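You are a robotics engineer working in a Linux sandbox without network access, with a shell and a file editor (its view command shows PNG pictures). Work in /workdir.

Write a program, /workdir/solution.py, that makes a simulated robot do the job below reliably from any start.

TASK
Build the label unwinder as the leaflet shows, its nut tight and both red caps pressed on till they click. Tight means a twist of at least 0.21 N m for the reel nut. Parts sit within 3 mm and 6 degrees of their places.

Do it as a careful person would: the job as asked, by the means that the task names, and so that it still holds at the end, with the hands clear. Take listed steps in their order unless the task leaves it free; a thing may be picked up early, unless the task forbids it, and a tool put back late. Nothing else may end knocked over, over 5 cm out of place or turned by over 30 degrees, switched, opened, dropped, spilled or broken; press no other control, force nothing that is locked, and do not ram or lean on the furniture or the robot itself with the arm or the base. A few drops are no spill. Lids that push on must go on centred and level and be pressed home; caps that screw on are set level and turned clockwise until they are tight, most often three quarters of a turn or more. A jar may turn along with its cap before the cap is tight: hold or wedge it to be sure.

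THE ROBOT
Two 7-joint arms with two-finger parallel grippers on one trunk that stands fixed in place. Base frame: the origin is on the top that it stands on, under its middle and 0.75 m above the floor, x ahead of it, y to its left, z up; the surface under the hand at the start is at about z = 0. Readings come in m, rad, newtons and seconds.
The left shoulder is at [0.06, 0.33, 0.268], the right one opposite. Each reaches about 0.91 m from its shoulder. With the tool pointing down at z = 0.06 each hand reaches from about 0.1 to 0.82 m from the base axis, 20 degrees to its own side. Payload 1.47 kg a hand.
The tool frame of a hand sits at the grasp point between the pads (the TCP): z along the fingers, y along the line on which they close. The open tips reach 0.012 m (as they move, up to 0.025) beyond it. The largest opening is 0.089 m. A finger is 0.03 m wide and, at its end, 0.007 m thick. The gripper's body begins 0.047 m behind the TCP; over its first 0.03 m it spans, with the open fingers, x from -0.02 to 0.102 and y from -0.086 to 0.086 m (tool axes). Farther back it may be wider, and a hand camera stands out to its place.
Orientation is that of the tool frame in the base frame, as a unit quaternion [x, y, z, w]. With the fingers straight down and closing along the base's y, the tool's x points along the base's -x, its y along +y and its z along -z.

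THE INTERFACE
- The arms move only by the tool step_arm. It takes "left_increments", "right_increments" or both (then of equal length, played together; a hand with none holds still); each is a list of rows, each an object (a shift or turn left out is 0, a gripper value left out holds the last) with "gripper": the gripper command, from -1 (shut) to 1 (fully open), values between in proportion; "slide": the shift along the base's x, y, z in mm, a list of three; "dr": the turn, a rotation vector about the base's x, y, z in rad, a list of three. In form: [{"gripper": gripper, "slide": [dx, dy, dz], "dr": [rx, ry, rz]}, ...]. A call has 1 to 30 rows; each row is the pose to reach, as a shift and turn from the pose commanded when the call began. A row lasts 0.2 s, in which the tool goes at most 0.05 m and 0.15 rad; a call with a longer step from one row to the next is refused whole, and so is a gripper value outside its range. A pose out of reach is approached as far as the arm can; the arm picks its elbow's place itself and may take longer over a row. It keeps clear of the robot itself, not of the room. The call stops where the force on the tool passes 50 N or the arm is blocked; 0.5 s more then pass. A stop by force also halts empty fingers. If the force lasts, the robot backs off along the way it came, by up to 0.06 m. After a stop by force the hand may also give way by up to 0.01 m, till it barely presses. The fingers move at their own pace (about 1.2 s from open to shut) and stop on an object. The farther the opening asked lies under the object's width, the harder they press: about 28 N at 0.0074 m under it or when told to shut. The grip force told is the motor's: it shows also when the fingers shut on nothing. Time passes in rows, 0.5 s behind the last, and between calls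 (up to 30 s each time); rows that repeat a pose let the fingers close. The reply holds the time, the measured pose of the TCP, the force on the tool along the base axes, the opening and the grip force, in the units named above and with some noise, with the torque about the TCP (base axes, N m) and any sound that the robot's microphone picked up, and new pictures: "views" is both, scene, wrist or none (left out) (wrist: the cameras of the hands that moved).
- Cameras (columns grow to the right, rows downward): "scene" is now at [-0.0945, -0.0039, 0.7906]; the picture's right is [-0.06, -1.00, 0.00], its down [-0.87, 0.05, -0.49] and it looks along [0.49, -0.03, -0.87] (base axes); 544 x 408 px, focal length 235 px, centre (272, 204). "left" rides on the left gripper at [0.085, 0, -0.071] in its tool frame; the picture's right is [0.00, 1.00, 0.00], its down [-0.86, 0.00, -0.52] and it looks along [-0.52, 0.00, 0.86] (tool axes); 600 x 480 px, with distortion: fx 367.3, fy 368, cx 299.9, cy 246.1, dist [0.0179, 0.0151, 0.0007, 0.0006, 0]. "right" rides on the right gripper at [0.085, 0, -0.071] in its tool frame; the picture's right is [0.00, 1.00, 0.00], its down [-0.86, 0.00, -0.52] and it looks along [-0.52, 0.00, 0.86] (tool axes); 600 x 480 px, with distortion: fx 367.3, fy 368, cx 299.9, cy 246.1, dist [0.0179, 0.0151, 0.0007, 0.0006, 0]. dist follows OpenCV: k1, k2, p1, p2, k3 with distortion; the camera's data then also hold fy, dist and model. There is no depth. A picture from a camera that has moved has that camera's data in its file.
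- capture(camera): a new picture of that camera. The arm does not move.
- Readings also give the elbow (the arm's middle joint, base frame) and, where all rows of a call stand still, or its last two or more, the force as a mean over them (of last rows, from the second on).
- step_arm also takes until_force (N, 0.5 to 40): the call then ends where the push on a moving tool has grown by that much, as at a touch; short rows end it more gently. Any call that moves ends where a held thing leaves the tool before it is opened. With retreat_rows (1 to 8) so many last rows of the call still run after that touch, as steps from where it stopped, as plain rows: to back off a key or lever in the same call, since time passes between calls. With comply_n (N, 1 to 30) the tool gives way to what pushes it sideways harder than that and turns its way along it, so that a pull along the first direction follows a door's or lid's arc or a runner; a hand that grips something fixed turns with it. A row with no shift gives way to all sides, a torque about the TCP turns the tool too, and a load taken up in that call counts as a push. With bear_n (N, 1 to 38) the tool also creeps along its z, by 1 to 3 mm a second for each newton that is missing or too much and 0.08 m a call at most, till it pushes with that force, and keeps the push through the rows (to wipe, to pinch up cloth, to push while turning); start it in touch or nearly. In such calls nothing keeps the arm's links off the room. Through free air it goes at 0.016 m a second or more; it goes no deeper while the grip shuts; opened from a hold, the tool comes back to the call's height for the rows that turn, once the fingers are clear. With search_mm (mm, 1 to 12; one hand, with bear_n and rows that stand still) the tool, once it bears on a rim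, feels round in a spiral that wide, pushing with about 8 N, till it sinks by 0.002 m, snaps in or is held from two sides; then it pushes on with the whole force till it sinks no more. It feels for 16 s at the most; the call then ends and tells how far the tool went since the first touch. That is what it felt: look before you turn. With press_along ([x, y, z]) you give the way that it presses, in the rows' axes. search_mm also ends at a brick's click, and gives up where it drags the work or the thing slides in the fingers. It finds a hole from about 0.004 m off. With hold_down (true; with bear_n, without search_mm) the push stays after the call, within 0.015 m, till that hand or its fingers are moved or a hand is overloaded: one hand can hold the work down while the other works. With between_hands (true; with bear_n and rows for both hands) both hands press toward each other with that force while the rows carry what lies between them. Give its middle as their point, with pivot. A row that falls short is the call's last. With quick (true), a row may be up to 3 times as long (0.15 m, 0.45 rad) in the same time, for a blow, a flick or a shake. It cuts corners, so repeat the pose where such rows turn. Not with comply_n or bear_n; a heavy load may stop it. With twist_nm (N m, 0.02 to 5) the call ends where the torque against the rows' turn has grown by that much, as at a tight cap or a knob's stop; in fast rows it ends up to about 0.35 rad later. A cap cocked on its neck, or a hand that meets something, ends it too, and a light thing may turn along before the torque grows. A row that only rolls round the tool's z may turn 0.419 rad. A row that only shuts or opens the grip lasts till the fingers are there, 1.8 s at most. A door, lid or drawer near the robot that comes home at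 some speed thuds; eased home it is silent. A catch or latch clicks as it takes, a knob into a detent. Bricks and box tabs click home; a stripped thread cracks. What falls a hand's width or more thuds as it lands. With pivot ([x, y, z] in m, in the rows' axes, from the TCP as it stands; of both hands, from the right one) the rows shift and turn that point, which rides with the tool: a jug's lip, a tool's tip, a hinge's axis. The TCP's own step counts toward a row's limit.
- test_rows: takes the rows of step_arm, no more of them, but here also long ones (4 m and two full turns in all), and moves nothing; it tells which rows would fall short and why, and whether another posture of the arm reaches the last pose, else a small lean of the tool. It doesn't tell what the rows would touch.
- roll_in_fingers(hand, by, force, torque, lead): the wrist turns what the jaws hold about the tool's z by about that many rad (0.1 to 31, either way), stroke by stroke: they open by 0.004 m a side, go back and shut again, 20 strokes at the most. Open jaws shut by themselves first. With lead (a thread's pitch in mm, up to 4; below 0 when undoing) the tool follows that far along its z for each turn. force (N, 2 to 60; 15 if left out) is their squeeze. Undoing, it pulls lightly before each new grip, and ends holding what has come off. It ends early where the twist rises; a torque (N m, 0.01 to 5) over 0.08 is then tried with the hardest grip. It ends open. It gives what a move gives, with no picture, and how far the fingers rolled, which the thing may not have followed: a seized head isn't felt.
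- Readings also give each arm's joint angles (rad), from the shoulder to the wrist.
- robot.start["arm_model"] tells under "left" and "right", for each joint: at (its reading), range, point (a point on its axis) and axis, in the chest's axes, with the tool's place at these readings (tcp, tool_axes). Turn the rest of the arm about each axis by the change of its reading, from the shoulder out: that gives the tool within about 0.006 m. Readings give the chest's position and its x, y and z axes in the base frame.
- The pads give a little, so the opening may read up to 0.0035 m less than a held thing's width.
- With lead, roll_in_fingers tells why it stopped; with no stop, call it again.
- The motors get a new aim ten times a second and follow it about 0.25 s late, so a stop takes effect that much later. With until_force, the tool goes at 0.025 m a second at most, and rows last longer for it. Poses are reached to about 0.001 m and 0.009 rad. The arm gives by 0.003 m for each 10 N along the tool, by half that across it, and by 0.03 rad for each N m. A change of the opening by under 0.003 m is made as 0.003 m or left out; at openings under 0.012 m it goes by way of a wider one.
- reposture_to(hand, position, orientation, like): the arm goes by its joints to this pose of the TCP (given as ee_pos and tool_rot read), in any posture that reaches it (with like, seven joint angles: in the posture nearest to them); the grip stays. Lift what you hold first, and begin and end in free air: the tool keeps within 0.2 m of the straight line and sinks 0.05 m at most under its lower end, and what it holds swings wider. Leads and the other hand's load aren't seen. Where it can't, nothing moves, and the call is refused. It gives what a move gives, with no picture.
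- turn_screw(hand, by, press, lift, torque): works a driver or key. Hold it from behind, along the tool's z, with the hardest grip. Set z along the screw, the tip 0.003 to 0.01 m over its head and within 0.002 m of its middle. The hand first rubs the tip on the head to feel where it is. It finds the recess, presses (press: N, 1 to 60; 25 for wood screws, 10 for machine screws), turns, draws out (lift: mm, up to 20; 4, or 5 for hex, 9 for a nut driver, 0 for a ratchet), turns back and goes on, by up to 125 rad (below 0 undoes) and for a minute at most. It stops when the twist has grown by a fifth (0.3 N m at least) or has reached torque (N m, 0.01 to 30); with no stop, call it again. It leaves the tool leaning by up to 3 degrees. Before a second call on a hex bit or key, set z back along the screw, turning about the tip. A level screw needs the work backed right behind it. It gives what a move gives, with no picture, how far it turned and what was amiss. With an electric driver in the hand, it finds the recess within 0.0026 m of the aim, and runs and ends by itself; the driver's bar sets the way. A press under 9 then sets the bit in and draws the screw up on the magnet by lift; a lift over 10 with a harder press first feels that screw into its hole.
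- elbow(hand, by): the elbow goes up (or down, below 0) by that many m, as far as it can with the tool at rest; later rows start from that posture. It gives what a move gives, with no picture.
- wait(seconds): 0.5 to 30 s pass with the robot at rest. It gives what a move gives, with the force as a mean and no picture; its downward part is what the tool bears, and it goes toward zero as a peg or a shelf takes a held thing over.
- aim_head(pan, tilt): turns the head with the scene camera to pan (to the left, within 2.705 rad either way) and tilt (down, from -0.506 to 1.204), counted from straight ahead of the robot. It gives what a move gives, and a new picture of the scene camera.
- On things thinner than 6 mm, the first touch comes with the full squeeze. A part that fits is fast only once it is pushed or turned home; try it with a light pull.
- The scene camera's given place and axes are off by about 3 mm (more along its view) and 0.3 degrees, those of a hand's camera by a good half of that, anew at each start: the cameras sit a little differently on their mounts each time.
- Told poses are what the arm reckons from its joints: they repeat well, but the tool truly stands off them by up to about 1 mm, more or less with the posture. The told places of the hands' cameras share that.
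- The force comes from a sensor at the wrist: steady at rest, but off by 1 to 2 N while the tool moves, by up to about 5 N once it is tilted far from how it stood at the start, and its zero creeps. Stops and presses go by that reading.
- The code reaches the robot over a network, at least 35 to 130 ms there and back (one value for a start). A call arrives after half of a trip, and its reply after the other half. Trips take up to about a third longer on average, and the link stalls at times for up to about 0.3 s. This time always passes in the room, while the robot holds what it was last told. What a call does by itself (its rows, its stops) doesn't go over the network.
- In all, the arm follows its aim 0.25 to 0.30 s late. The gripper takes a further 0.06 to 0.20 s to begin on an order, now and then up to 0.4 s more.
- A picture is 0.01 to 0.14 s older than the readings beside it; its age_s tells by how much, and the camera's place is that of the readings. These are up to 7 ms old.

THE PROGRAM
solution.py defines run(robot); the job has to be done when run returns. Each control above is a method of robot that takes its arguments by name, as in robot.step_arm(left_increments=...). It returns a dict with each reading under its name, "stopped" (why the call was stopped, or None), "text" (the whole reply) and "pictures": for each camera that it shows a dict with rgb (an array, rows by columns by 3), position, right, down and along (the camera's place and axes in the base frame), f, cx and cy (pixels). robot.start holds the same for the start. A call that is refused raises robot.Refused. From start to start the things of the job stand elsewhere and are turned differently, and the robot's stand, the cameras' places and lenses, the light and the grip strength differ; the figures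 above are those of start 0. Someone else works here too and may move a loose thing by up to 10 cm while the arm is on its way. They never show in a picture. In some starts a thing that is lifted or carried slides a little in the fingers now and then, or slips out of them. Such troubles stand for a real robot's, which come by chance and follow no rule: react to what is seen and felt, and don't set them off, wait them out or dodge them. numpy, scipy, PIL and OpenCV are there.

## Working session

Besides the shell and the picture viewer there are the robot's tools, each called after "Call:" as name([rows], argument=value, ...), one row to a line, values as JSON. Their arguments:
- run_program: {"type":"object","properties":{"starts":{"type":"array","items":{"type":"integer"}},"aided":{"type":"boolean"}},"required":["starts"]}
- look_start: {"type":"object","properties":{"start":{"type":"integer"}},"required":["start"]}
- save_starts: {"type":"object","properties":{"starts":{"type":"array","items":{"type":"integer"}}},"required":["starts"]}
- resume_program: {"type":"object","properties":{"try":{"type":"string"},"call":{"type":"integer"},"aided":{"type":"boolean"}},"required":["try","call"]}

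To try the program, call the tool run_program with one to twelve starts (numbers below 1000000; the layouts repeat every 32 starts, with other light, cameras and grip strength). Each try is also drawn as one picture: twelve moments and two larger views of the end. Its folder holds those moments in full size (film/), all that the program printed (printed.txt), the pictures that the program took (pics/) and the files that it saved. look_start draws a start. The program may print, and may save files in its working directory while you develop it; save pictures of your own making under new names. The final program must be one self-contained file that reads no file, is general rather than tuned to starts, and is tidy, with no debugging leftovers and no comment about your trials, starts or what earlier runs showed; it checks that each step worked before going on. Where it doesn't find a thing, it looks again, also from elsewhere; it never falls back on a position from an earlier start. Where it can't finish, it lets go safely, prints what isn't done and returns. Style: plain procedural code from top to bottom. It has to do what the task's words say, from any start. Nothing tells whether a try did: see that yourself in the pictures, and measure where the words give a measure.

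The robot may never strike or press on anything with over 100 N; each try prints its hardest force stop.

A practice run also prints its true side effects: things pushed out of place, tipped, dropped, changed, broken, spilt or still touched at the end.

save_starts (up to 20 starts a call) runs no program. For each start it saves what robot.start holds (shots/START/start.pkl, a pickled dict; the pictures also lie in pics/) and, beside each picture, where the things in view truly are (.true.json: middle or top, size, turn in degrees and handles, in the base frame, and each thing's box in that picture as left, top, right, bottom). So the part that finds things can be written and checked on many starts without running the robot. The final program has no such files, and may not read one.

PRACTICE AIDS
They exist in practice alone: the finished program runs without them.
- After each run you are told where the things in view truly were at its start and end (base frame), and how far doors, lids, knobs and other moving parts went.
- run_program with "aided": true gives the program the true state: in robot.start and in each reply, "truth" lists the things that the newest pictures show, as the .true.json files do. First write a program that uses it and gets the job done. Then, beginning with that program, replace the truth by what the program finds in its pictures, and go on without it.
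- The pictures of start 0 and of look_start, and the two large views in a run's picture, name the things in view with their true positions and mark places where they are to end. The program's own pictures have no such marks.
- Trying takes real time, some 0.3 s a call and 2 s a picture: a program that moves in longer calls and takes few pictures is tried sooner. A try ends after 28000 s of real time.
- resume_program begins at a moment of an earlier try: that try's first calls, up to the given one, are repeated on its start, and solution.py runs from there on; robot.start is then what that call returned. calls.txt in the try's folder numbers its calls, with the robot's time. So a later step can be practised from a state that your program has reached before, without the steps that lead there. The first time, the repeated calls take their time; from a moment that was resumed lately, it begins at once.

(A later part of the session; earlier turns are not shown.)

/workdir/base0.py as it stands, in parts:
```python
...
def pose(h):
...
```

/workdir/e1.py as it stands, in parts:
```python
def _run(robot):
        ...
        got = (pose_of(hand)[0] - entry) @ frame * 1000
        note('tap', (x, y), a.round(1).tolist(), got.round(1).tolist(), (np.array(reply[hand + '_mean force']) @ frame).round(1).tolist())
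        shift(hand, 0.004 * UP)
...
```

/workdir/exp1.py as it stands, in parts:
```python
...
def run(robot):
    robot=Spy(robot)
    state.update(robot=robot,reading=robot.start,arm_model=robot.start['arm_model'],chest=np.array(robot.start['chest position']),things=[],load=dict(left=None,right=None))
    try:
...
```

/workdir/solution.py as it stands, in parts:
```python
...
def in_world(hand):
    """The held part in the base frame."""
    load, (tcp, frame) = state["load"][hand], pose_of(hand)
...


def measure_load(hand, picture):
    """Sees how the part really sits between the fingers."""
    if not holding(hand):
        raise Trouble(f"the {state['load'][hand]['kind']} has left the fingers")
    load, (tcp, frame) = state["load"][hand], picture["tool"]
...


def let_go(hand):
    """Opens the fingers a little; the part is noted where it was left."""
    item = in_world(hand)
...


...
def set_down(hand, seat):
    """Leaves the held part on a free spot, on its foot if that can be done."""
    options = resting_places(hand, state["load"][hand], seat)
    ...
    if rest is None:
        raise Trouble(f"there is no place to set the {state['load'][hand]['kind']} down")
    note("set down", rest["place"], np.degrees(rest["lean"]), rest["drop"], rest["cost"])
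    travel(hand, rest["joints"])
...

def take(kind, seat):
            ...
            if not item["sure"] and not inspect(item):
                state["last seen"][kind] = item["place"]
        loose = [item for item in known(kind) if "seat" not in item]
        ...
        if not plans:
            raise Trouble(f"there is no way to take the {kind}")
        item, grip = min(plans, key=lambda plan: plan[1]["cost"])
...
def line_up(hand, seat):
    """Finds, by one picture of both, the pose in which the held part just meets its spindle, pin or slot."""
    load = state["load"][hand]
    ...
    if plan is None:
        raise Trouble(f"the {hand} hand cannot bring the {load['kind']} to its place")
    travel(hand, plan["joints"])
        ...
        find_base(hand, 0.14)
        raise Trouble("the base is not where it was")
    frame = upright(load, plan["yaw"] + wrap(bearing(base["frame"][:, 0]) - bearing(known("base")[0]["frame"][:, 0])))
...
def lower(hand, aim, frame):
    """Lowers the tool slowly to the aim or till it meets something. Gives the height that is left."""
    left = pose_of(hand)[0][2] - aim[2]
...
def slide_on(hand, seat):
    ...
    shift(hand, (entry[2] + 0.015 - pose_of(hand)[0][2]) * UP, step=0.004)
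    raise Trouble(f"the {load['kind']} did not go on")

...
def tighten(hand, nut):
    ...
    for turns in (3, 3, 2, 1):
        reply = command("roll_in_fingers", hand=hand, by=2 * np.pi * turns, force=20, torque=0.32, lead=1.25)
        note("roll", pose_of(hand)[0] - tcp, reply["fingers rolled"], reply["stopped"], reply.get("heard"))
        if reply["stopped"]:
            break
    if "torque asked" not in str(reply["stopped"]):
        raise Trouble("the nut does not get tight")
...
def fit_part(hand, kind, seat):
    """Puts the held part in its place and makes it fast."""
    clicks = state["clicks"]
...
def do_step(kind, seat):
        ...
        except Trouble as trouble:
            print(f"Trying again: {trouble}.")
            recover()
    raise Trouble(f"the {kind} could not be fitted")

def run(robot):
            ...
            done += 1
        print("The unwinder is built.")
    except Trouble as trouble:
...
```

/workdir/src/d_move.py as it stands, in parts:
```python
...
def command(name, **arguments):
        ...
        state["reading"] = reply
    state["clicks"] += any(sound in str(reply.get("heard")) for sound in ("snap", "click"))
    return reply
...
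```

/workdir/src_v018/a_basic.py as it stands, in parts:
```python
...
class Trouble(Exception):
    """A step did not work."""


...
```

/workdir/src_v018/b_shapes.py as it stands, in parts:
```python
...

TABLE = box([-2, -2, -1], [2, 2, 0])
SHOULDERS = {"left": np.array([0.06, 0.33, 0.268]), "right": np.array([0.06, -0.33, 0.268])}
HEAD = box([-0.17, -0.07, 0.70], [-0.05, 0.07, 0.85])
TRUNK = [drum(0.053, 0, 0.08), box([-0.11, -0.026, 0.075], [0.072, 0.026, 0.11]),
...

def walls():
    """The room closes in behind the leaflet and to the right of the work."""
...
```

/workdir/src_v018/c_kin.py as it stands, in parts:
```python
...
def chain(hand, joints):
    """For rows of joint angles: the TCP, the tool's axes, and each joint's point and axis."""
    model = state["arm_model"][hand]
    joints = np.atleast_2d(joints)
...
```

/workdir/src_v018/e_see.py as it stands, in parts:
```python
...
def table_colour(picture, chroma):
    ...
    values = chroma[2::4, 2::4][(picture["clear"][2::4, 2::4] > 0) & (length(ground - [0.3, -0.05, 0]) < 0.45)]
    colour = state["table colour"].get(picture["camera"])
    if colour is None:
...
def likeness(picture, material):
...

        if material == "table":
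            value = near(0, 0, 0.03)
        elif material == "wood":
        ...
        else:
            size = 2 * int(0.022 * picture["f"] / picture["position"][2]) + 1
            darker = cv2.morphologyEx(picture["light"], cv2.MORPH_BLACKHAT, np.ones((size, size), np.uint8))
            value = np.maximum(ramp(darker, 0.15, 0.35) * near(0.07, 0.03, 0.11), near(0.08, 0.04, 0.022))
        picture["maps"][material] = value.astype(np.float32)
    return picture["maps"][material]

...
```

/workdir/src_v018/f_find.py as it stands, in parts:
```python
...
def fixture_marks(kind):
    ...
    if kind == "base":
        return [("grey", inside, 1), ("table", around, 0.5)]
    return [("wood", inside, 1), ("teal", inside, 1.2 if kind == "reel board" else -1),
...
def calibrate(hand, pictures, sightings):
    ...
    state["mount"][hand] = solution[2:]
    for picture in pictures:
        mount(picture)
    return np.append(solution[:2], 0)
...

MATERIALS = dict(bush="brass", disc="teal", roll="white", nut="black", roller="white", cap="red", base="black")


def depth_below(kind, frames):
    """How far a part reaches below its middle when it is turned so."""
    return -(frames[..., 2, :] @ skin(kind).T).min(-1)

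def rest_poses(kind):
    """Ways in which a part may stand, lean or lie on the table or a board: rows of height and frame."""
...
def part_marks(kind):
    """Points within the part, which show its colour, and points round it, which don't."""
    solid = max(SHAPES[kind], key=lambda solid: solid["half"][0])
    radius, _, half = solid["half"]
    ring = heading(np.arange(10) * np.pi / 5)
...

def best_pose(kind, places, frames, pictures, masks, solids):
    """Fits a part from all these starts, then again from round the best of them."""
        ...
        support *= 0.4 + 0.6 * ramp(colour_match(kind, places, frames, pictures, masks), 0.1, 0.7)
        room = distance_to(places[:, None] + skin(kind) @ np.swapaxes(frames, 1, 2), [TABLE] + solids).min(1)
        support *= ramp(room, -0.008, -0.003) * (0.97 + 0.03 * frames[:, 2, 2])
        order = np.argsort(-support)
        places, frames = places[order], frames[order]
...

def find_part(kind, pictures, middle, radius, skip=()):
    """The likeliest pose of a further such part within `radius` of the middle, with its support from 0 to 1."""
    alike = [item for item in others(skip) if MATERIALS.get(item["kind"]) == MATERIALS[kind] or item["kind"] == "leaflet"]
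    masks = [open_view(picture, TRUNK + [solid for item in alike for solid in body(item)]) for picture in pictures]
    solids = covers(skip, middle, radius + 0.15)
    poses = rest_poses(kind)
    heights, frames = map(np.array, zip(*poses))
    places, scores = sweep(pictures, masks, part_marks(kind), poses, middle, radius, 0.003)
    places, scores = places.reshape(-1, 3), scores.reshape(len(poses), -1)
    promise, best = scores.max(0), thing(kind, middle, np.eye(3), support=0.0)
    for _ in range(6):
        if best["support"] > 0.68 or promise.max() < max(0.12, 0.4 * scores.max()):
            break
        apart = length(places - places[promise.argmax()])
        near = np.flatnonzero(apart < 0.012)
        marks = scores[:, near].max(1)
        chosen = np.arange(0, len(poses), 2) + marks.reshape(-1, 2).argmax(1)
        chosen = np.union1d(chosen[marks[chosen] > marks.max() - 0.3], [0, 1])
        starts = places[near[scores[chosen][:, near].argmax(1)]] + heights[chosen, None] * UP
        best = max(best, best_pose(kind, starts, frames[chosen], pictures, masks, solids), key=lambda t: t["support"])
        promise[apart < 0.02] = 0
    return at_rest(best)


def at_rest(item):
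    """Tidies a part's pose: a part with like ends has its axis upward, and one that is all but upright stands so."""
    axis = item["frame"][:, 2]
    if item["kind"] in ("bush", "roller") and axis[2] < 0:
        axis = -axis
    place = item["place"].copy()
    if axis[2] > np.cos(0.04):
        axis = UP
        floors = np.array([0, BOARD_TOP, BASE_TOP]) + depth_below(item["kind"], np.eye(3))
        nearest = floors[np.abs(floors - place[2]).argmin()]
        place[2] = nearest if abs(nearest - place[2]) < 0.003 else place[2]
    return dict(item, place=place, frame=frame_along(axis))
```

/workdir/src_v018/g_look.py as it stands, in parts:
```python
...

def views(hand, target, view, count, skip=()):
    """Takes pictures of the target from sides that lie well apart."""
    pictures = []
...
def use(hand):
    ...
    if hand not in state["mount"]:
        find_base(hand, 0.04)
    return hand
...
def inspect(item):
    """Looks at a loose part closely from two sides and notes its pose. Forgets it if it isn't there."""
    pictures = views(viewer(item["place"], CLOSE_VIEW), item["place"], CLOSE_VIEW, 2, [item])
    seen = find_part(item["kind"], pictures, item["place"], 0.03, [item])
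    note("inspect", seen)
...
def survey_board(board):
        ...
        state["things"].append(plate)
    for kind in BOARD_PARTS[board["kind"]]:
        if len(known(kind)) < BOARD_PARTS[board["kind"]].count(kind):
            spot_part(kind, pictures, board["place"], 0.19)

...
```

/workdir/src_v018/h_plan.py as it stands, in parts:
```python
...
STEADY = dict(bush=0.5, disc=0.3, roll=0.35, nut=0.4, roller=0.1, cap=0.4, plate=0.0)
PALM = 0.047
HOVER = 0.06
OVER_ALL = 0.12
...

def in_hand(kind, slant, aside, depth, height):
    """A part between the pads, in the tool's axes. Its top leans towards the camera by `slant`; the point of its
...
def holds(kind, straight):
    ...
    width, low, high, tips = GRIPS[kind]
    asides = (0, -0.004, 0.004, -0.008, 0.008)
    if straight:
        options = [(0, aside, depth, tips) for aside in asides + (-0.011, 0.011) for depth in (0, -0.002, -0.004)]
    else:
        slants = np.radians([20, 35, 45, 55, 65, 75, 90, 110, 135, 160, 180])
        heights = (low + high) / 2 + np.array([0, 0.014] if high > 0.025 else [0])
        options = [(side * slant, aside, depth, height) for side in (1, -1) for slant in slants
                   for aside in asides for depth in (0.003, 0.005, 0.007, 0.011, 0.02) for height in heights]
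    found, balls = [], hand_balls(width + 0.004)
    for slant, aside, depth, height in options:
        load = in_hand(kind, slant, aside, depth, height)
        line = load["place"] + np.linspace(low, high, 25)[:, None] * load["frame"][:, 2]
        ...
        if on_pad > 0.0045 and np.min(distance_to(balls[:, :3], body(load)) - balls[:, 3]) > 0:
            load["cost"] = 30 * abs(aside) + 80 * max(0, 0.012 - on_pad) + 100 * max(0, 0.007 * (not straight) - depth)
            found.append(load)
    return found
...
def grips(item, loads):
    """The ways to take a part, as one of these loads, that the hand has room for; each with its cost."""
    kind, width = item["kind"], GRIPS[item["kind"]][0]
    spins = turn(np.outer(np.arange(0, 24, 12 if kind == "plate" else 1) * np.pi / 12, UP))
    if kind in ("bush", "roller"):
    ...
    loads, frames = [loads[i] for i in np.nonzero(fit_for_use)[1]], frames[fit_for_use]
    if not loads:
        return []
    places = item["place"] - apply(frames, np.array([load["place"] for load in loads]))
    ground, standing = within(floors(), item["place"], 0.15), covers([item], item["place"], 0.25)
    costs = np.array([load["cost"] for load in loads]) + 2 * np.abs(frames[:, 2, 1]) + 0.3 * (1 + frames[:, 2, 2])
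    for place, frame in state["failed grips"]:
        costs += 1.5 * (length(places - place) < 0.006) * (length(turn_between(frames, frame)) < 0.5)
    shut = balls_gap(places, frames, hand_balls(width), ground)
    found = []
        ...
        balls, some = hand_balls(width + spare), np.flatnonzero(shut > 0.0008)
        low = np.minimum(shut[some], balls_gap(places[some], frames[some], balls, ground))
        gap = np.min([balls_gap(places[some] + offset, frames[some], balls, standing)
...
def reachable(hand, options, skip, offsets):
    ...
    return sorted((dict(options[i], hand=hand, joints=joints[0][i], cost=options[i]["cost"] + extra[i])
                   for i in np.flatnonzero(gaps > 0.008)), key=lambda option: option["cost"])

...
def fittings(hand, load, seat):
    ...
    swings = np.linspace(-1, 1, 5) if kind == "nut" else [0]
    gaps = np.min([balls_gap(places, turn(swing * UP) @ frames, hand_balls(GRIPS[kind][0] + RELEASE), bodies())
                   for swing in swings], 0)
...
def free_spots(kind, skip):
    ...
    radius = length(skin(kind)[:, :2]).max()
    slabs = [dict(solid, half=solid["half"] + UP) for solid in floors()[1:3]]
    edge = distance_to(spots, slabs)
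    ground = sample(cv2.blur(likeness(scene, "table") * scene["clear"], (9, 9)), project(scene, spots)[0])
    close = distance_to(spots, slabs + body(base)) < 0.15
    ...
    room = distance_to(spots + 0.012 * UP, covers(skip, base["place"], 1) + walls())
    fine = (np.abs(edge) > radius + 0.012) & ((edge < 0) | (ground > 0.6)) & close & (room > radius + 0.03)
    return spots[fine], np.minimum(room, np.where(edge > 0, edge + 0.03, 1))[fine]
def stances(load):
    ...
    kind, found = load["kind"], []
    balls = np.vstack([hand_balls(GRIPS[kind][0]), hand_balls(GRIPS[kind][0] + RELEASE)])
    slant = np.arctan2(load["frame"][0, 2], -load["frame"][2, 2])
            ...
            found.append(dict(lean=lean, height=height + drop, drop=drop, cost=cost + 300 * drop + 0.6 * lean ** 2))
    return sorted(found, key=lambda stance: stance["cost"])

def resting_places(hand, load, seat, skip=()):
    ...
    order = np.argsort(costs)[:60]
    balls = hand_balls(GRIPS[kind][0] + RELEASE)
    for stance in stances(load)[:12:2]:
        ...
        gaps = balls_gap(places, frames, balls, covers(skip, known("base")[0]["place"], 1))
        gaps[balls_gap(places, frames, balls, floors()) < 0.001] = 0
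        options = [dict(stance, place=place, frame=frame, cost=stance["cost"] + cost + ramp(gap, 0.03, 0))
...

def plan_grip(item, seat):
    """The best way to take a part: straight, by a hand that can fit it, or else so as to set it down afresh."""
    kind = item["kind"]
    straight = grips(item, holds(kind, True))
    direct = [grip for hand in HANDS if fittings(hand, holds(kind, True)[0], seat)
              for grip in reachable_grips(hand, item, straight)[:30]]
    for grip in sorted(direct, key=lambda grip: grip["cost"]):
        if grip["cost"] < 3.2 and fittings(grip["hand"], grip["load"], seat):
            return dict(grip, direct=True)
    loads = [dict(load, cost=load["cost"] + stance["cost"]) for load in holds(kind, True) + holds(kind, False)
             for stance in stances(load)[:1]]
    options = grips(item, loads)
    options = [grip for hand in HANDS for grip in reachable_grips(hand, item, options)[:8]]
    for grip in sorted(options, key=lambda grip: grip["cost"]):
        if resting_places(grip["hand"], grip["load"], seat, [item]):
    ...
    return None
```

```bash
cd /workdir && cat > ed.py <<'EOF'
import re
def sub(f, a, b, n=1):
    f='/workdir/src/'+f
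    s=open(f).read()
    assert s.count(a)>=1, (f,a)
    assert n is None or s.count(a)==n, (f,a,s.count(a))
    open(f,'w').write(s.replace(a,b))
def func(f, name, new):
    """replace a top-level function"""
    f='/workdir/src/'+f
    s=open(f).read()
    m=re.search(r'^(@functools.cache\n)?def '+name+r'\(.*?(?=\n\n\n|\n*\Z)', s, re.S|re.M)
    assert m,(f,name)
    new=new.strip('\n')
    if new: open(f,'w').write(s[:m.start()]+new+s[m.end():])
    else: open(f,'w').write(s[:m.start()].rstrip('\n')+s[m.end():] if m.start() else s[m.end():])
EOF
python3 - <<'EOF'
from ed import *
func('d_move.py','route','''
def keeps_off(hand, path, solids):
    """Whether a path of postures stays clear of the solids or, near its ends, at least draws away from them."""
    tcp, gaps = chain(hand, path)[0], arm_gap(hand, path, carried_balls(hand), solids)
    leeway = np.minimum(gaps[0] + 0.2 * length(tcp - tcp[0]), gaps[-1] + 0.2 * length(tcp - tcp[-1]))
    return np.all(gaps > np.minimum(leeway - 0.003, 0.02))


def route(hand, goal):
    """Postures to pass through on the way to the goal, so that nothing is touched; None if there is no way."""
    start = joints_of(hand)
    solids = obstacles(hand) + other_arm(hand, joints_of(HANDS[hand == "left"]))
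    top = chain(hand, np.array([start, goal]))[0][:, 2].max()
    ways = [[]]
    for height in (top + 0.001, top + 0.05, 0.2, 0.27, 0.35):
        over_start, over_goal = raised(hand, start, height), raised(hand, goal, height)
        ways += [[over_start], [over_goal], [over_start, over_goal]]
    over_start, over_goal = raised(hand, start, 0.25), raised(hand, goal, 0.25)
    for middle in ([0.6, -0.2, 0, 2.1, 0, np.pi - 1.9], [0.1, -0.2, 0, 2.1, 0, np.pi - 1.9], PARKED):
        middle = np.append(middle, (start[6] + goal[6]) / 2)
        ways += [[middle], [over_start, middle], [middle, over_goal], [over_start, middle, over_goal]]
    for way in ways:
        stops = [start] + way + [goal]
        path = np.vstack([np.linspace(a, b, 4 + int(np.abs(b - a).max() / 0.04)) for a, b in zip(stops, stops[1:])])
        if all(map(comfortable, way)) and keeps_off(hand, path, [CLUTTER]) and keeps_off(hand, path, solids):
            return way + [goal]
    return None
''')

# ---- shapes: floors, ground
sub('b_shapes.py','''def walls():''','''def floors(skip=()):
    """The flat things that parts rest on: the table, the boards, the base's slab and level discs."""
    flat = [item for item in others(skip) if item["kind"] in BOARDS + ("disc",) and item["frame"][2, 2] > 0.999]
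    slabs = [placed([SLAB], base["place"], base["frame"])[0] for base in known("base")]
    return [TABLE] + slabs + [body(item)[0] for item in flat]


def top_of(solid):
    return solid["centre"][2] + solid["half"][2]


def ground(points, skip=()):
    """The height of the uppermost flat thing at each point's place."""
    return np.max([top_of(solid) * (distance_to(points * [1, 1, 0] + solid["centre"] * UP, [solid]) < 0)
                   for solid in floors(skip)], 0)


def walls():''')
sub('b_shapes.py','''TABLE = box([-2, -2, -1], [2, 2, 0])
''','''TABLE = box([-2, -2, -1], [2, 2, 0])
SLAB = box([-0.115, -0.065, 0], [0.115, 0.065, BASE_TOP])
''')
func('h_plan.py','floors','')

# ---- likeness
sub('e_see.py','''        else:
            size = 2 * int(0.022 * picture["f"] / picture["position"][2]) + 1
            darker = cv2.morphologyEx(picture["light"], cv2.MORPH_BLACKHAT, np.ones((size, size), np.uint8))
            value = np.maximum(ramp(darker, 0.15, 0.35) * near(0.07, 0.03, 0.11), near(0.08, 0.04, 0.022))
''','''        elif material == "hole":
            value = ramp(darker(0.006), 0.25, 0.55)
        else:
            value = np.maximum(ramp(darker(0.022), 0.15, 0.35) * near(0.07, 0.03, 0.11), near(0.08, 0.04, 0.022))
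''')
sub('e_see.py','''        if material == "table":
            value = near(0, 0, 0.03)''','''        def darker(radius):
            size = 2 * int(radius * picture["f"] / picture["position"][2]) + 1
            return cv2.morphologyEx(picture["light"], cv2.MORPH_BLACKHAT, np.ones((size, size), np.uint8))

        if material == "table":
            value = near(0, 0, 0.03)''')

# ---- parts
func('f_find.py','rest_poses','''
def rest_frames(kind):
    """Ways in which a part may stand, lean or lie; the first is upright."""
    if kind == "plate":
        yaws = turn(np.outer(np.arange(24) * np.pi / 24, UP))
        return np.concatenate([yaws, yaws @ turn([0, np.pi / 2, 0])])
    rings = [(0, 1), (22, 8), (46, 10), (70, 14), (90, 16)]
    rings += dict(nut=[(120, 10), (150, 6), (180, 1)], disc=[(153, 10), (180, 1)]).get(kind, [])
    return frame_along([np.sin(tilt) * heading(yaw) + np.cos(tilt) * UP for degrees, count in rings
                        for tilt in [np.radians(degrees)] for yaw in np.arange(count) * 2 * np.pi / count])


def widest(kind):
    return max(SHAPES[kind], key=lambda solid: solid["half"][0])
''')
sub('f_find.py','''    solid = max(SHAPES[kind], key=lambda solid: solid["half"][0])
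''','''    solid = widest(kind)
''')
sub('f_find.py','def best_pose(kind, places, frames, pictures, masks, solids):','def best_pose(kind, places, frames, pictures, masks, solids, beds):')
sub('f_find.py','''        room = distance_to(places[:, None] + skin(kind) @ np.swapaxes(frames, 1, 2), [TABLE] + solids).min(1)
        support *= ramp(room, -0.008, -0.003) * (0.97 + 0.03 * frames[:, 2, 2])
''','''        room = distance_to(places[:, None] + skin(kind) @ np.swapaxes(frames, 1, 2), beds + solids).min(1)
        support *= ramp(room, -0.007, -0.002) * (1 - 0.25 * ramp(room, 0.002, 0.005)) * (0.97 + 0.03 * frames[:, 2, 2])
''')
func('f_find.py','find_part','''
def find_part(kind, pictures, middle, radius, skip=()):
    """The likeliest pose of a further such part within `radius` of the middle, with its support from 0 to 1."""
    alike = [solid for item in others(skip) for solid in body(item)[item["kind"] == "base":]
             if item["kind"] == "leaflet" or MATERIALS.get(item["kind"]) == MATERIALS[kind]]
    masks = [open_view(picture, TRUNK + alike) for picture in pictures]
    solids, beds = covers(skip, middle, radius + 0.15), within(floors(skip), middle, 1.5 * radius + 0.1)
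    frames = rest_frames(kind)
    depths, scores = depth_below(kind, frames), 0.0
    for level in BOARD_TOP * np.unique(np.round([top_of(solid) / BOARD_TOP for solid in beds])):
        places, layer = sweep(pictures, masks, part_marks(kind), list(zip(level + depths, frames)), middle, radius, 0.003)
        heights = ground(places, skip)
        scores = np.where(np.abs(heights - level) <= BOARD_TOP / 2, layer, scores)
    places, scores = (places + heights[..., None] * UP).reshape(-1, 3), scores.reshape(len(frames), -1)
    promise, best = scores.max(0), thing(kind, middle, np.eye(3), support=0.0)
    for _ in range(6):
        if best["support"] > 0.68 or promise.max() < max(0.12, 0.4 * scores.max()):
            break
        apart = length((places - places[promise.argmax()])[:, :2])
        near = np.flatnonzero(apart < 0.012)
        marks = scores[:, near].max(1)
        chosen = np.union1d(np.flatnonzero(marks > marks.max() - 0.3), [0])
        starts = places[near[scores[chosen][:, near].argmax(1)]] + depths[chosen, None] * UP
        best = max(best, best_pose(kind, starts, frames[chosen], pictures, masks, solids, beds),
                   key=lambda item: item["support"])
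        promise[apart < 0.02] = 0
    return at_rest(right_way_round(best, pictures, solids), skip)


def right_way_round(item, pictures, solids):
    """Turns a part end for end if the pictures show its mark at the other end."""
    if item["kind"] not in END_MARKS:
        return item
    material, points, normals = END_MARKS[item["kind"]]
    flipped = dict(item, place=point_of(item, 2 * widest(item["kind"])["centre"]),
                   frame=item["frame"] @ turn([np.pi, 0, 0]))

    def evidence(pose):
        spots, total = pose["place"] + points @ pose["frame"].T, 0.0
        for picture in pictures:
            pixels, eye = project(picture, spots)[0], picture["position"]
            facing = np.sum(unit(eye - spots) * (normals @ pose["frame"].T), 1)
            weights = ramp(facing, 0.15, 0.5) * sample(picture["clear"], pixels) * ~hidden(eye, spots, solids)
            total += weights @ (sample(likeness(picture, material), pixels) - 0.3)
        return total

    note("ends", item["kind"], evidence(item), evidence(flipped))
    return max(item, flipped, key=evidence)
''')
func('f_find.py','at_rest','''
def at_rest(item, skip):
    """Tidies a part's pose: a part with like ends has its axis upward, and one that is all but upright stands so."""
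    kind, place, frame = item["kind"], item["place"], item["frame"]
    if kind in ("bush", "roller") and frame[2, 2] < 0:
        frame = frame @ turn([np.pi, 0, 0])
    if frame[2, 2] > np.cos(0.04):
        frame = turn(bearing(frame[:, 0]) * UP)
        height = ground(place, skip) + depth_below(kind, frame)
        place = np.append(place[:2], height if abs(height - place[2]) < 0.003 else place[2])
    return dict(item, place=place, frame=frame if kind == "plate" else frame_along(frame[:, 2]))
''')
sub('f_find.py','''MATERIALS = dict(bush="brass", disc="teal", roll="white", nut="black", roller="white", cap="red", base="black")
''','''MATERIALS = dict(bush="brass", disc="teal", roll="white", nut="black", roller="white", cap="red", base="black")
# What tells a part's ends apart: a material, the points that show it and the way that these face.
RING = heading(np.arange(24) * np.pi / 12)
END_MARKS = dict(cap=("hole", 0.001 * RING - 0.008 * UP, -UP), roll=("teal", 0.028 * RING + 0.0165 * UP, RING))
''')
sub('f_find.py','''        return [("grey", inside, 1), ("table", around, 0.5)]''','''        return [("grey", inside, 1), ("teal", inside, any("seat" in disc for disc in known("disc"))), ("table", around, 0.5)]''')

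# ---- looking
func('g_look.py','find_base','''
def find_base(hand):
    """Measures the base from three sides, and the hand's camera against it; looks round if it has moved."""
    base = known("base")[0]
    fitted = [item for item in state["things"] if "seat" in item]
    for radius in (0.14 if state["mount"] else 0.04, 0.14, 0.2):
        pictures = views(hand, base["place"] + 0.04 * UP, BASE_VIEW, 3, [base] + fitted)
        if not state["mount"] or min(sight_base(picture)["support"] for picture in pictures) < 0.6:
            solids = covers([base] + fitted, base["place"], 0.35)
            rough = rough_fixture("base", pictures, base["place"], radius, solids)
            best = max((exact_fixture(rough, [picture], solids) for picture in pictures), key=lambda t: t["support"])
            if best["support"] > 0.35:
                move_base(best["place"], best["frame"])
        sightings = [sight_base(picture) for picture in pictures]
        note("find base", *sightings)
        if min(item["support"] for item in sightings) > 0.55:
            move_base(calibrate(hand, pictures, sightings), sightings[0]["frame"])
            state["pictures"] += pictures
            return
    raise Trouble("the base is not to be found")
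''')
sub('g_look.py','find_base(hand, 0.04)','find_base(hand)')
sub('g_look.py','''def views(hand, target, view, count, skip=()):
    """Takes pictures of the target from sides that lie well apart."""''','''def views(hand, target, view, count, skip=(), axis=UP):
    """Takes pictures of the target from sides that lie well apart; the first looks somewhat along the axis."""''')
sub('g_look.py','''        for picture in pictures:
            apart = length(sights''','''        if not pictures:
            costs = costs + 2 * ramp(np.abs(sights @ axis), 0.5, 0.1)
        for picture in pictures:
            apart = length(sights''')
sub('g_look.py','''    pictures = views(viewer(item["place"], CLOSE_VIEW), item["place"], CLOSE_VIEW, 2, [item])
''','''    pictures = views(viewer(item["place"], CLOSE_VIEW), item["place"], CLOSE_VIEW, 2, [item], item["frame"][:, 2])
''')
EOF
cat > t5.py.new <<'EOF'
EOF
cat t5.py
```

```text
from cache import *
import time
N=dict(roll=1,disc=2,bush=1,roller=2,cap=2,nut=1)
def rep(it,th):
    tr=[t for t in th if t['kind']==it['kind']]
    if not tr: return f"{it['support']:.2f}/?"
    t=min(tr,key=lambda t:length(t['place']-it['place'])); e=length(t['place']-it['place'])*1000; dt=tilt(it)-t['tilt']
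    if it['kind'] in('roller','bush','roll'): dt=min(tilt(it),180-tilt(it))-min(t['tilt'],180-t['tilt'])
    return f"{it['support']:.2f}/{e:.0f}mm/{t['tilt']}{dt:+.0f}"+('!' if e>3 or abs(dt)>6 else '')
sel=[int(a) for a in sys.argv[1:]] or range(13)
for i in sel:
    d=DATA[i]; D,th,F=prepared(d,True); t0=time.time(); found=[]; o=[]
    for b in F[2:]:
        P=[p for t,p in D if t[0]==b['kind']]
        if not P: continue
        for k in (('disc','roll','bush') if b['kind']=='reel board' else ('cap','roller','nut')):
            s=[]
            for n in range(N[k]+1):
                cov=TRUNK+[x for t in F[:2]+found for x in body(t)]
                it=find_part(k,P,b['place'],.19,cov)
                if n==N[k]: s.append(f"({it['support']:.2f})"); break
                s.append(rep(it,th)); found.append(it)
            o.append(k+' '+' '.join(s))
    print(d[-7:],' | '.join(o),round(time.time()-t0)); o=[]; t0=time.time()
    for t in th[:0]:
        if t['kind'] in N:
            P=views_of(D,t)
            if len(P)<2: continue
            cov=TRUNK+[x for u in F[:2]+found if length(u['place']-t['place'])>.015 for x in body(u)]
            o.append(t['kind']+' '+rep(find_part(t['kind'],P,t['place']+[.004,-.003,0],.02,cov),th))
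    print('    close',' '.join(o),round(time.time()-t0),flush=True)
```

```bash
cd /workdir && python3 - <<'EOF'
from ed import *
func('h_plan.py','in_hand','''
def in_hand(kind, width, slant, aside, depth, height):
    """A part between the pads, in the tool's axes. Its top leans towards the camera by `slant`; the point of its
    axis at `height` lies `aside` of the pads' middle and `depth` behind the fingertips."""
    by_its_faces = width == GRIPS["plate"][0]
    frame = turn([0, np.pi - slant, 0]) @ turn(by_its_faces * np.pi / 2 * UP)
    return thing(kind, [aside, 0, tip_reach(width) - depth] - height * frame[:, 2], frame, width=width, slant=slant)


def edge_holds():
    """Ways to pinch the plate by its side edges, which a plate that lies flat offers only to the fingertips."""
    found = []
    for slant in np.radians([-135, -90, -45, 45, 55, 65, 90, 135]):
        inward = np.sign(slant) * np.cos(slant)
        for bite in (0.0011, 0.003, 0.006):
            aside = 0.015 * np.sign(round(inward, 3)) - bite * inward
            load = in_hand("plate", PLATE_WIDTH, slant, aside, bite * abs(np.sin(slant)), 0.008)
            found.append(dict(load, cost=0.6 - 100 * bite))
    return found
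''')
sub('h_plan.py','''    asides = (0, -0.004, 0.004, -0.008, 0.008)
    if straight:
        options = [(0, aside, depth, tips) for aside in asides + (-0.011, 0.011) for depth in (0, -0.002, -0.004)]
    else:
        slants = np.radians([20, 35, 45, 55, 65, 75, 90, 110, 135, 160, 180])
''','''    asides = (0, -0.004, 0.004, -0.008, 0.008)
    if straight:
        options = [(slant, aside, depth, tips) for slant in ((0, -0.3, 0.3) if kind == "plate" else (0,))
                   for aside in asides + (-0.011, 0.011) for depth in (0, -0.002, -0.004)]
    elif kind == "plate":
        return edge_holds()
    else:
        slants = np.radians([20, 35, 45, 55, 65, 75, 90, 110, 135, 160, 180])
''')
sub('h_plan.py','load = in_hand(kind, slant, aside, depth, height)','load = in_hand(kind, width, slant, aside, depth, height)')
sub('h_plan.py','''            load["cost"] = 30 * abs(aside) + 80 * max(0, 0.012 - on_pad) + 100 * max(0, 0.007 * (not straight) - depth)
            found.append(load)''','''            cost = 30 * abs(aside) + 80 * max(0, 0.012 - on_pad) + 100 * max(0, 0.007 * (not straight) - depth)
            found.append(dict(load, cost=cost + 2 * straight * abs(slant)))''')
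sub('h_plan.py','''PALM = 0.047
''','''PLATE_WIDTH = 0.044
PALM = 0.047
''')
sub('h_plan.py','''    kind, width = item["kind"], GRIPS[item["kind"]][0]
    spins''','''    if not loads:
        return []
    kind, width = item["kind"], loads[0]["width"]
    spins''')
sub('h_plan.py','''    ground, standing = within(floors(), item["place"], 0.15), covers([item], item["place"], 0.25)''','''    beds, standing = within(floors([item]), item["place"], 0.15), covers([item], item["place"], 0.25)''')
sub('h_plan.py','hand_balls(width), ground)','hand_balls(width), beds)')
sub('h_plan.py','balls, ground))','balls, beds))')
sub('h_plan.py','hand_balls(GRIPS[kind][0] + RELEASE), bodies())','hand_balls(load["width"] + RELEASE), bodies())')
sub('h_plan.py','''np.vstack([hand_balls(GRIPS[kind][0]), hand_balls(GRIPS[kind][0] + RELEASE)])''','''np.vstack([hand_balls(load["width"]), hand_balls(load["width"] + RELEASE)])''')
sub('h_plan.py','''    balls = hand_balls(GRIPS[kind][0] + RELEASE)''','''    balls = hand_balls(load["width"] + RELEASE)''')
sub('h_plan.py','''    slabs = [dict(solid, half=solid["half"] + UP) for solid in floors()[1:3]]
''','''    slabs = [dict(solid, half=solid["half"] + UP) for name in BOARDS for solid in body(known(name)[0])[:1]]
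''')
sub('h_plan.py','''    ground = sample(cv2.blur(''','''    bare = sample(cv2.blur(''')
sub('h_plan.py','(ground > 0.6)','(bare > 0.6)')
sub('h_plan.py','balls, floors()) < 0.001','balls, floors(skip)) < 0.001')
func('h_plan.py','plan_grip','''
def plan_grip(item, seat):
    """The best way to take a part: straight, by a hand that can fit it, or else so as to set it down afresh."""
    kind = item["kind"]
    straight = grips(item, holds(kind, True))
    served = {}
    for grip in sorted((grip for hand in HANDS for grip in reachable_grips(hand, item, straight)), key=cost_of):
        key = grip["hand"], grip["load"]["slant"], round(grip["load"]["place"][0], 3)
        if grip["cost"] < 3.2 and key not in served:
            served[key] = fittings(grip["hand"], grip["load"], seat)
            if served[key]:
                return dict(grip, direct=True)
    options = []
    for loads in (holds(kind, True), holds(kind, False)):
        options += grips(item, [dict(load, cost=load["cost"] + way["cost"]) for load in loads for way in stances(load)[:1]])
    for grip in sorted((grip for hand in HANDS for grip in reachable_grips(hand, item, options)[:8]), key=cost_of):
        if resting_places(grip["hand"], grip["load"], seat, [item]):
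            return dict(grip, direct=False, cost=grip["cost"] + 3)
    return None
''')
sub('h_plan.py','key=lambda option: option["cost"]','key=cost_of',2)
sub('h_plan.py','key=lambda stance: stance["cost"]','key=cost_of')
sub('h_plan.py','''def in_hand(''','''def cost_of(option):
    return option["cost"]


def in_hand(''')
EOF
cat > src/i_work.py <<'EOF'


# ---------------------------------------------------------------- taking and setting down

def holding(hand):
    load, opening = state["load"][hand], opening_of(hand)
    return load is not None and max(0.0012, load["width"] - 0.0045) < opening < load["width"] + 0.0025


def check_hold(hand):
    if not holding(hand):
        raise Trouble(f"the {state['load'][hand]['kind']} has left the fingers")


def in_world(hand):
    """The held part in the base frame."""
    load, (tcp, frame) = state["load"][hand], pose_of(hand)
    return thing(load["kind"], tcp + frame @ load["place"], frame @ load["frame"], sure=False)


def measure_load(hand, picture):
    """Sees how the part really sits between the fingers."""
    check_hold(hand)
    load, (tcp, frame) = state["load"][hand], picture["tool"]
    half, tip = load["width"] / 2, tip_reach(opening_of(hand))
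    fingers = [box([-0.015, low, tip - 0.06], [0.015, low + 0.01, tip]) for low in (half, -half - 0.01)]
    own = dict(picture, position=(picture["position"] - tcp) @ frame, axes=frame.T @ picture["axes"],
               clear=np.pad(np.ones(np.subtract(picture["clear"].shape, 8), np.float32), 4))
    swivel = 0.01 if load["kind"] == "plate" else 0.04
    seen = settle(load, [own], [0.004, 0.001, 0.001, 0.005, swivel, 0.005], [0.004, 0.0005, 0.003, 0, 0.1, 0], fingers)
    if seen["support"] < 0.55:
        slid = settle(load, [own], [0.01, 0.001, 0.01, 0.005, 0.2, 0.005], [0.01, 0.0005, 0.01, 0, 0.3, 0], fingers, count=60)
        note("slid", slid, load)
        seen = slid if slid["support"] > seen["support"] + 0.1 else seen
    note("load", seen, load)
    load.update(seen)


def let_go(hand):
    """Opens the fingers a little; the part is noted where it was left."""
    check_hold(hand)
    item = in_world(hand)
    set_opening(hand, state["load"][hand]["width"] + RELEASE)
    state["load"][hand] = None
    state["things"].append(item)
    return item


def last_look(hand, item):
    """Where a part stands, as seen from right above it just before it is taken."""
    picture = snap(hand)
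    solids = covers([item], item["place"], 0.2) + within(floors([item]), item["place"], 0.1)
    seen = settle(item, [picture], [0.005, 0.005, 0.0003, 0.01, 0.01, 0.05], [0.004, 0.004, 0, 0, 0, 0.05], solids)
    note("hover", seen, item)
    if seen["support"] < (0.4 if item["kind"] == "plate" else 0.5) or length(seen["place"] - item["place"]) > 0.006:
        item["sure"] = False
        raise Trouble(f"the {item['kind']} is not where it was")
    if right_way_round(seen, [picture], solids) is not seen:
        item["sure"] = False
        raise Trouble(f"the {item['kind']} is the other way round")
    return seen["place"]


def pick_up(item, grip):
    """Takes a part as planned and lifts it clear."""
    hand, frame = use(grip["hand"]), grip["frame"]
    travel(hand, grip["joints"])
    set_opening(hand, grip["opening"])
    place = grip["place"] + (last_look(hand, item) - item["place"]) * [1, 1, 0]
    for back in (0.02, 0):
        reply = glide(hand, place - back * frame[:, 2], frame, until_force=3, rest=1)
        if reply["stopped"]:
            break
    if length(pose_of(hand)[0] - place) < 0.0025:
        play(hand, [dict(gripper=-1)])
        tcp, facing = pose_of(hand)
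        state["load"][hand] = dict(grip["load"], place=grip["load"]["place"] + (place - tcp) @ facing * [1, 0, 1],
                                   direct=grip["direct"])
    note("grip", hand, pose_of(hand)[0] - place, opening_of(hand), reply["stopped"])
    if not holding(hand):
        state["load"][hand], item["sure"] = None, False
        state["failed grips"].append((grip["place"], frame))
        set_opening(hand, grip["opening"])
        glide(hand, place - HOVER * frame[:, 2], frame)
        raise Trouble(f"the fingers did not get round the {item['kind']}")
    state["things"] = others([item])
    base = known("base")[0]
    post = point_of(base, entry_of((item["place"] - base["place"]) @ base["frame"])) - item["place"]
    rise = post[2] + depth_below(item["kind"], item["frame"]) + 0.01 if length(post[:2]) < 0.005 else 0
    shift(hand, max(rise, 0.025) * UP, step=0.008)
    check_hold(hand)
    shift(hand, (HOVER - 0.025) * UP, rest=1)
    measure_load(hand, snap(hand))


def set_down(hand, seat):
    """Leaves the held part on a free spot, on its foot if that can be done."""
    options = resting_places(hand, state["load"][hand], seat)
    rest = next((option for option in options[:20] if route(hand, option["joints"])), None)
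    if rest is None:
        raise Trouble(f"there is no place to set the {state['load'][hand]['kind']} down")
    note("set down", rest["place"], np.degrees(rest["lean"]), rest["drop"], rest["cost"])
    travel(hand, rest["joints"])
    glide(hand, rest["place"] + 0.012 * UP, rest["frame"], until_force=3)
    glide(hand, rest["place"] - 0.001 * UP, rest["frame"], until_force=2, step=0.002)
    let_go(hand)
    shift(hand, -HOVER * rest["frame"][:, 2], step=0.012)


def loose(kind):
    return [item for item in known(kind) if "seat" not in item]


def take(kind, seat):
    """Gets a part of this kind into a hand, once it is known where all of them are."""
    for item in loose(kind):
        if not item["sure"] and not inspect(item):
            state["last seen"][kind] = item["place"]
    while len(known(kind)) < [name for name, _ in STEPS].count(kind):
        search(kind, state["last seen"][kind])
        return take(kind, seat)
    plans = [(item, grip) for item in loose(kind) for grip in [plan_grip(item, seat)] if grip]
    if not plans:
        for item in loose(kind):
            item["sure"] = False
        raise Trouble(f"there is no way to take the {kind}")
    item, grip = min(plans, key=lambda plan: plan[1]["cost"])
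    note("plan", item, grip["hand"], grip["direct"], np.degrees(grip["load"]["slant"]), grip["load"]["place"], grip["opening"], grip["cost"])
    pick_up(item, grip)


# ---------------------------------------------------------------- fitting

def line_up(hand, seat):
    """Finds, by one picture of both, the pose in which the held part just meets its spindle, pin or slot."""
    load = state["load"][hand]
    plan = next((plan for plan in fittings(hand, load, seat) if route(hand, plan["joints"])), None)
    if plan is None:
        load["direct"] = False
        raise Trouble(f"the {hand} hand cannot bring the {load['kind']} to its place")
    travel(hand, plan["joints"])
    picture = snap(hand)
    measure_load(hand, picture)
    base = sight_base(picture)
    note("base", base, known("base")[0])
    if base["support"] < 0.45:
        find_base(hand)
        raise Trouble("the base is not where it was")
    frame = upright(load, plan["yaw"] + wrap(bearing(base["frame"][:, 0]) - bearing(known("base")[0]["frame"][:, 0])))
    move_base(base["place"], base["frame"])
    return point_of(base, entry_of(seat)) + depth_below(load["kind"], np.eye(3)) * UP - frame @ load["place"], frame


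def lower(hand, aim, frame):
    """Lowers the tool slowly to the aim or till it meets something. Gives the height that is left."""
    left = pose_of(hand)[0][2] - aim[2]
    for short in np.append(np.arange(left - 0.027, 0.002, -0.027), 0):
        if left > 0 and glide(hand, aim + short * UP, frame, until_force=3.5, step=0.001)["stopped"]:
            break
    check_hold(hand)
    return pose_of(hand)[0][2] - aim[2]


def slide_on(hand, seat):
    """Lowers the held part onto its spindle or pin or into the slot, feeling for the way wherever it catches."""
    entry, frame = line_up(hand, seat)
    load = state["load"][hand]
    end = entry[2] - entry_of(seat)[2] - depth_below(load["kind"], np.eye(3)) + release_height(load, seat) - 0.001
    glide(hand, entry + 0.015 * UP, frame, until_force=6)
    glide(hand, entry + 0.003 * UP, frame, until_force=6, step=0.003)
    aim, before, searches = np.append(entry[:2], end), np.inf, 0
    while searches < 3:
        left = lower(hand, aim, frame)
        note("left", left, (pose_of(hand)[0] - entry) @ frame, state["reading"][hand + "_force"])
        if left < 0.0035:
            return
        if left < before - 0.001:
            play(hand, [{}] * 4, bear_n=5, comply_n=1, press_along=[0, 0, -1])
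        else:
            at_entry = pose_of(hand)[0][2] > entry[2] - 0.005
            reply = play(hand, [{}] * 3, bear_n=6, search_mm=4 if at_entry else 2, press_along=[0, 0, -1])
            note("search", (pose_of(hand)[0] - entry) @ frame, str(reply["stopped"])[28:])
            searches += 1
        aim, before = np.append(pose_of(hand)[0][:2], end), left
    if pose_of(hand)[0][2] > end + 0.0035:
        shift(hand, (entry[2] + 0.015 - pose_of(hand)[0][2]) * UP, step=0.004)
        raise Trouble(f"the {load['kind']} did not go on")


def tighten(hand, nut):
    """Screws the nut down until the twist is well above what tight asks for. Tells whether it got so far."""
    frame = hand_frame(bearing(pose_of(hand)[1][:, 0]))
    place = nut["place"] - frame @ holds("nut", True)[0]["place"]
    set_opening(hand, GRIPS["nut"][0] + RELEASE)
    glide(hand, place * [1, 1, 0] + pose_of(hand)[0] * UP, frame, until_force=3, step=0.01)
    glide(hand, place, frame, until_force=3, step=0.004)
    for turns in (3, 3, 2, 1):
        reply = command("roll_in_fingers", hand=hand, by=2 * np.pi * turns, force=20, torque=0.32, lead=1.25)
        note("roll", pose_of(hand)[0] - place, reply["fingers rolled"], reply["stopped"], reply.get("heard"))
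        if reply["stopped"]:
            break
    return "torque asked" in str(reply["stopped"])


def press_cap(hand, cap):
    """Presses the cap home with the shut fingertips, harder and harder. Tells whether it has clicked."""
    frame = hand_frame(bearing(pose_of(hand)[1][:, 0]))
    place = cap["place"] + (0.012 + tip_reach(0)) * UP
    shift(hand, (place[2] + 0.001 - pose_of(hand)[0][2]) * UP, step=0.01, until_force=6)
    play(hand, [dict(gripper=-1)])
    glide(hand, place, frame)
    shift(hand, -0.01 * UP, until_force=3, step=0.001)
    for force in (15, 26, 38, 38):
        if not state["clicked"]:
            play(hand, [{}] * 8, bear_n=force)
            note("press", force, pose_of(hand)[0], state["reading"].get(hand + "_mean force"))
    shift(hand, 0.015 * UP, step=0.005)
    return state["clicked"]


def sight_on_post(item, seat, pictures):
    """Notes where on its post the pictures show a part; gives its height over the seat, or None if it isn't there."""
    base = known("base")[0]
    item.update(place=point_of(base, seat), frame=base["frame"])
    sightings = [sight_base(picture) for picture in pictures]
    base = max(sightings, key=lambda sighting: sighting["support"])
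    if base["support"] < 0.45:
        return None
    move_base(base["place"], base["frame"])
    solids = covers([item], item["place"], 0.2)
    room = entry_of(seat)[2] + depth_below(item["kind"], np.eye(3)) - seat[2]
    tries = [settle(dict(item, place=point_of(base, seat + height * UP), frame=base["frame"]), pictures,
                    [0.001, 0.001, 0.004, 0.03, 0.03, 0.03], [0.001, 0.001, 0.004, 0, 0, 0], solids, count=6)
             for height in np.arange(0, room, 0.006)]
    seen = max(tries, key=lambda sighting: sighting["support"])
    miss = (seen["place"] - base["place"]) @ base["frame"] - seat
    note("confirm", seen["support"], base["support"], miss, np.degrees(bearing(base["frame"][:, 0])))
    if seen["support"] < 0.45 or length(miss[:2]) > 0.003:
        return None
    item.update(place=point_of(known("base")[0], seat + miss * UP), frame=known("base")[0]["frame"], sure=True)
    return miss[2]


def seated(hand, item, seat):
    """Draws the hand back and sees whether the part is down on its seat, from more sides if there is doubt."""
    shift(hand, (0.165 - pose_of(hand)[0][2]) * UP, step=0.02, rest=1)
    over = joints_of(hand)
    height = sight_on_post(item, seat, [snap(hand)])
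    if height is None or abs(height) > 0.0018:
        height = sight_on_post(item, seat, views(hand, point_of(known("base")[0], seat), CLOSE_VIEW, 2, [item]))
        travel(hand, over)
    if height is None:
        raise Trouble(f"the {item['kind']} is not on its post")
    return height < 0.0025


def fit_part(hand, seat):
    """Puts the held part in its place and makes it fast."""
    kind, state["clicked"] = state["load"][hand]["kind"], False
    slide_on(hand, seat + dict(nut=0.007, cap=0.002).get(kind, 0) * UP)
    item = let_go(hand)
    fasten = dict(nut=tighten, cap=press_cap).get(kind)
    for _ in range(3 if fasten else 1):
        fast = fasten is None or fasten(hand, item)
        if seated(hand, item, seat) and fast:
            item["seat"] = seat
            return
    if fasten:
        raise Failure(f"the {kind} is on its post but does not get fast")
    raise Trouble(f"the {kind} is stuck above its seat")


# ---------------------------------------------------------------- the job

STEPS = ([(kind, np.append(SPINDLE[:2], height)) for kind, height in
          (("bush", 0.022), ("disc", 0.0385), ("roll", 0.052), ("disc", 0.0835), ("nut", 0.102))]
         + [(kind, np.append(pin[:2], height)) for kind, height in (("roller", 0.0435), ("cap", 0.080)) for pin in PINS]
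         + [("plate", np.append(SLOT[:2], 0.046))])


def carrier():
    """The hand that holds a part, if any. A part that has slipped out of a hand is noted as astray."""
    for hand in HANDS:
        if holding(hand):
            return hand
        if state["load"][hand]:
            state["last seen"][state["load"][hand]["kind"]] = in_world(hand)["place"]
            state["load"][hand] = None
    return None


def do_step(kind, seat):
    """Takes a part and fits it. One that is held badly is set down first and gripped anew."""
    mishaps = 0
    for _ in range(30):
        hand = carrier()
        try:
            if hand is None:
                take(kind, seat)
            elif state["load"][hand]["direct"]:
                return fit_part(hand, seat)
            else:
                set_down(hand, seat)
        except Trouble as trouble:
            print(f"Trying again: {trouble}.")
            mishaps += 1
            if mishaps == 9:
                break
            if hand and holding(hand) and mishaps % 3 == 0:
                state["load"][hand]["direct"] = False
    raise Failure(f"the {kind} could not be fitted")


def clear_hands(seat):
    """Sets down what a hand still holds and folds the arms away."""
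    try:
        if carrier():
            set_down(carrier(), seat)
        for hand in HANDS:
            park(hand)
    except Trouble as trouble:
        print(f"The hands stay where they are: {trouble}.")


def run(robot):
    state.update({"robot": robot, "reading": robot.start, "arm_model": robot.start["arm_model"],
                  "chest": np.array(robot.start["chest position"]), "things": [], "load": dict.fromkeys(HANDS),
                  "mount": {}, "table colour": {}, "active": "right", "failed grips": [], "last seen": {},
                  "clicked": False})
    waiting = list(STEPS)
    try:
        survey()
        while waiting:
            do_step(*waiting[0])
            waiting.pop(0)
        print("The unwinder is built.")
    except (Trouble, Failure) as cause:
        print(f"Stopped: {cause}. Not fitted: {', '.join(kind for kind, _ in waiting)}.")
    clear_hands((waiting or STEPS)[0][1])
EOF
python3 - <<'EOF'
from ed import *
sub('a_basic.py','''    """A step did not work."""
''','''    """Something did not work, and may be tried again."""


class Failure(Exception):
    """The job cannot be finished."""
''')
sub('d_move.py','''    state["clicks"] += any(''','''    state["clicked"] |= any(''')
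sub('i_work.py','''    while len(known(kind)) < [name for name, _ in STEPS].count(kind):
        search(kind, state["last seen"][kind])
        return take(kind, seat)
''','''    if len(known(kind)) < [name for name, _ in STEPS].count(kind):
        return search(kind, state["last seen"][kind])
''')
sub('i_work.py','''"""Gets a part of this kind into a hand, once it is known where all of them are."""''','''"""Gets a part of this kind into a hand or, if one of them is missing, looks for that first."""''')
sub('g_look.py','''    for kind in BOARD_PARTS[board["kind"]]:
''','''    for kind in BOARD_PARTS[board["kind"]]:
        state["last seen"][kind] = board["place"]
''')
EOF
grep -n "plate" src/g_look.py
```

```text
136:    if board["kind"] == "guide board" and not known("plate"):
137:        plate = thing("plate", point_of(board, PLATE_IN_RACK), board["frame"], sure=True)
138:        state["things"].append(plate)
```

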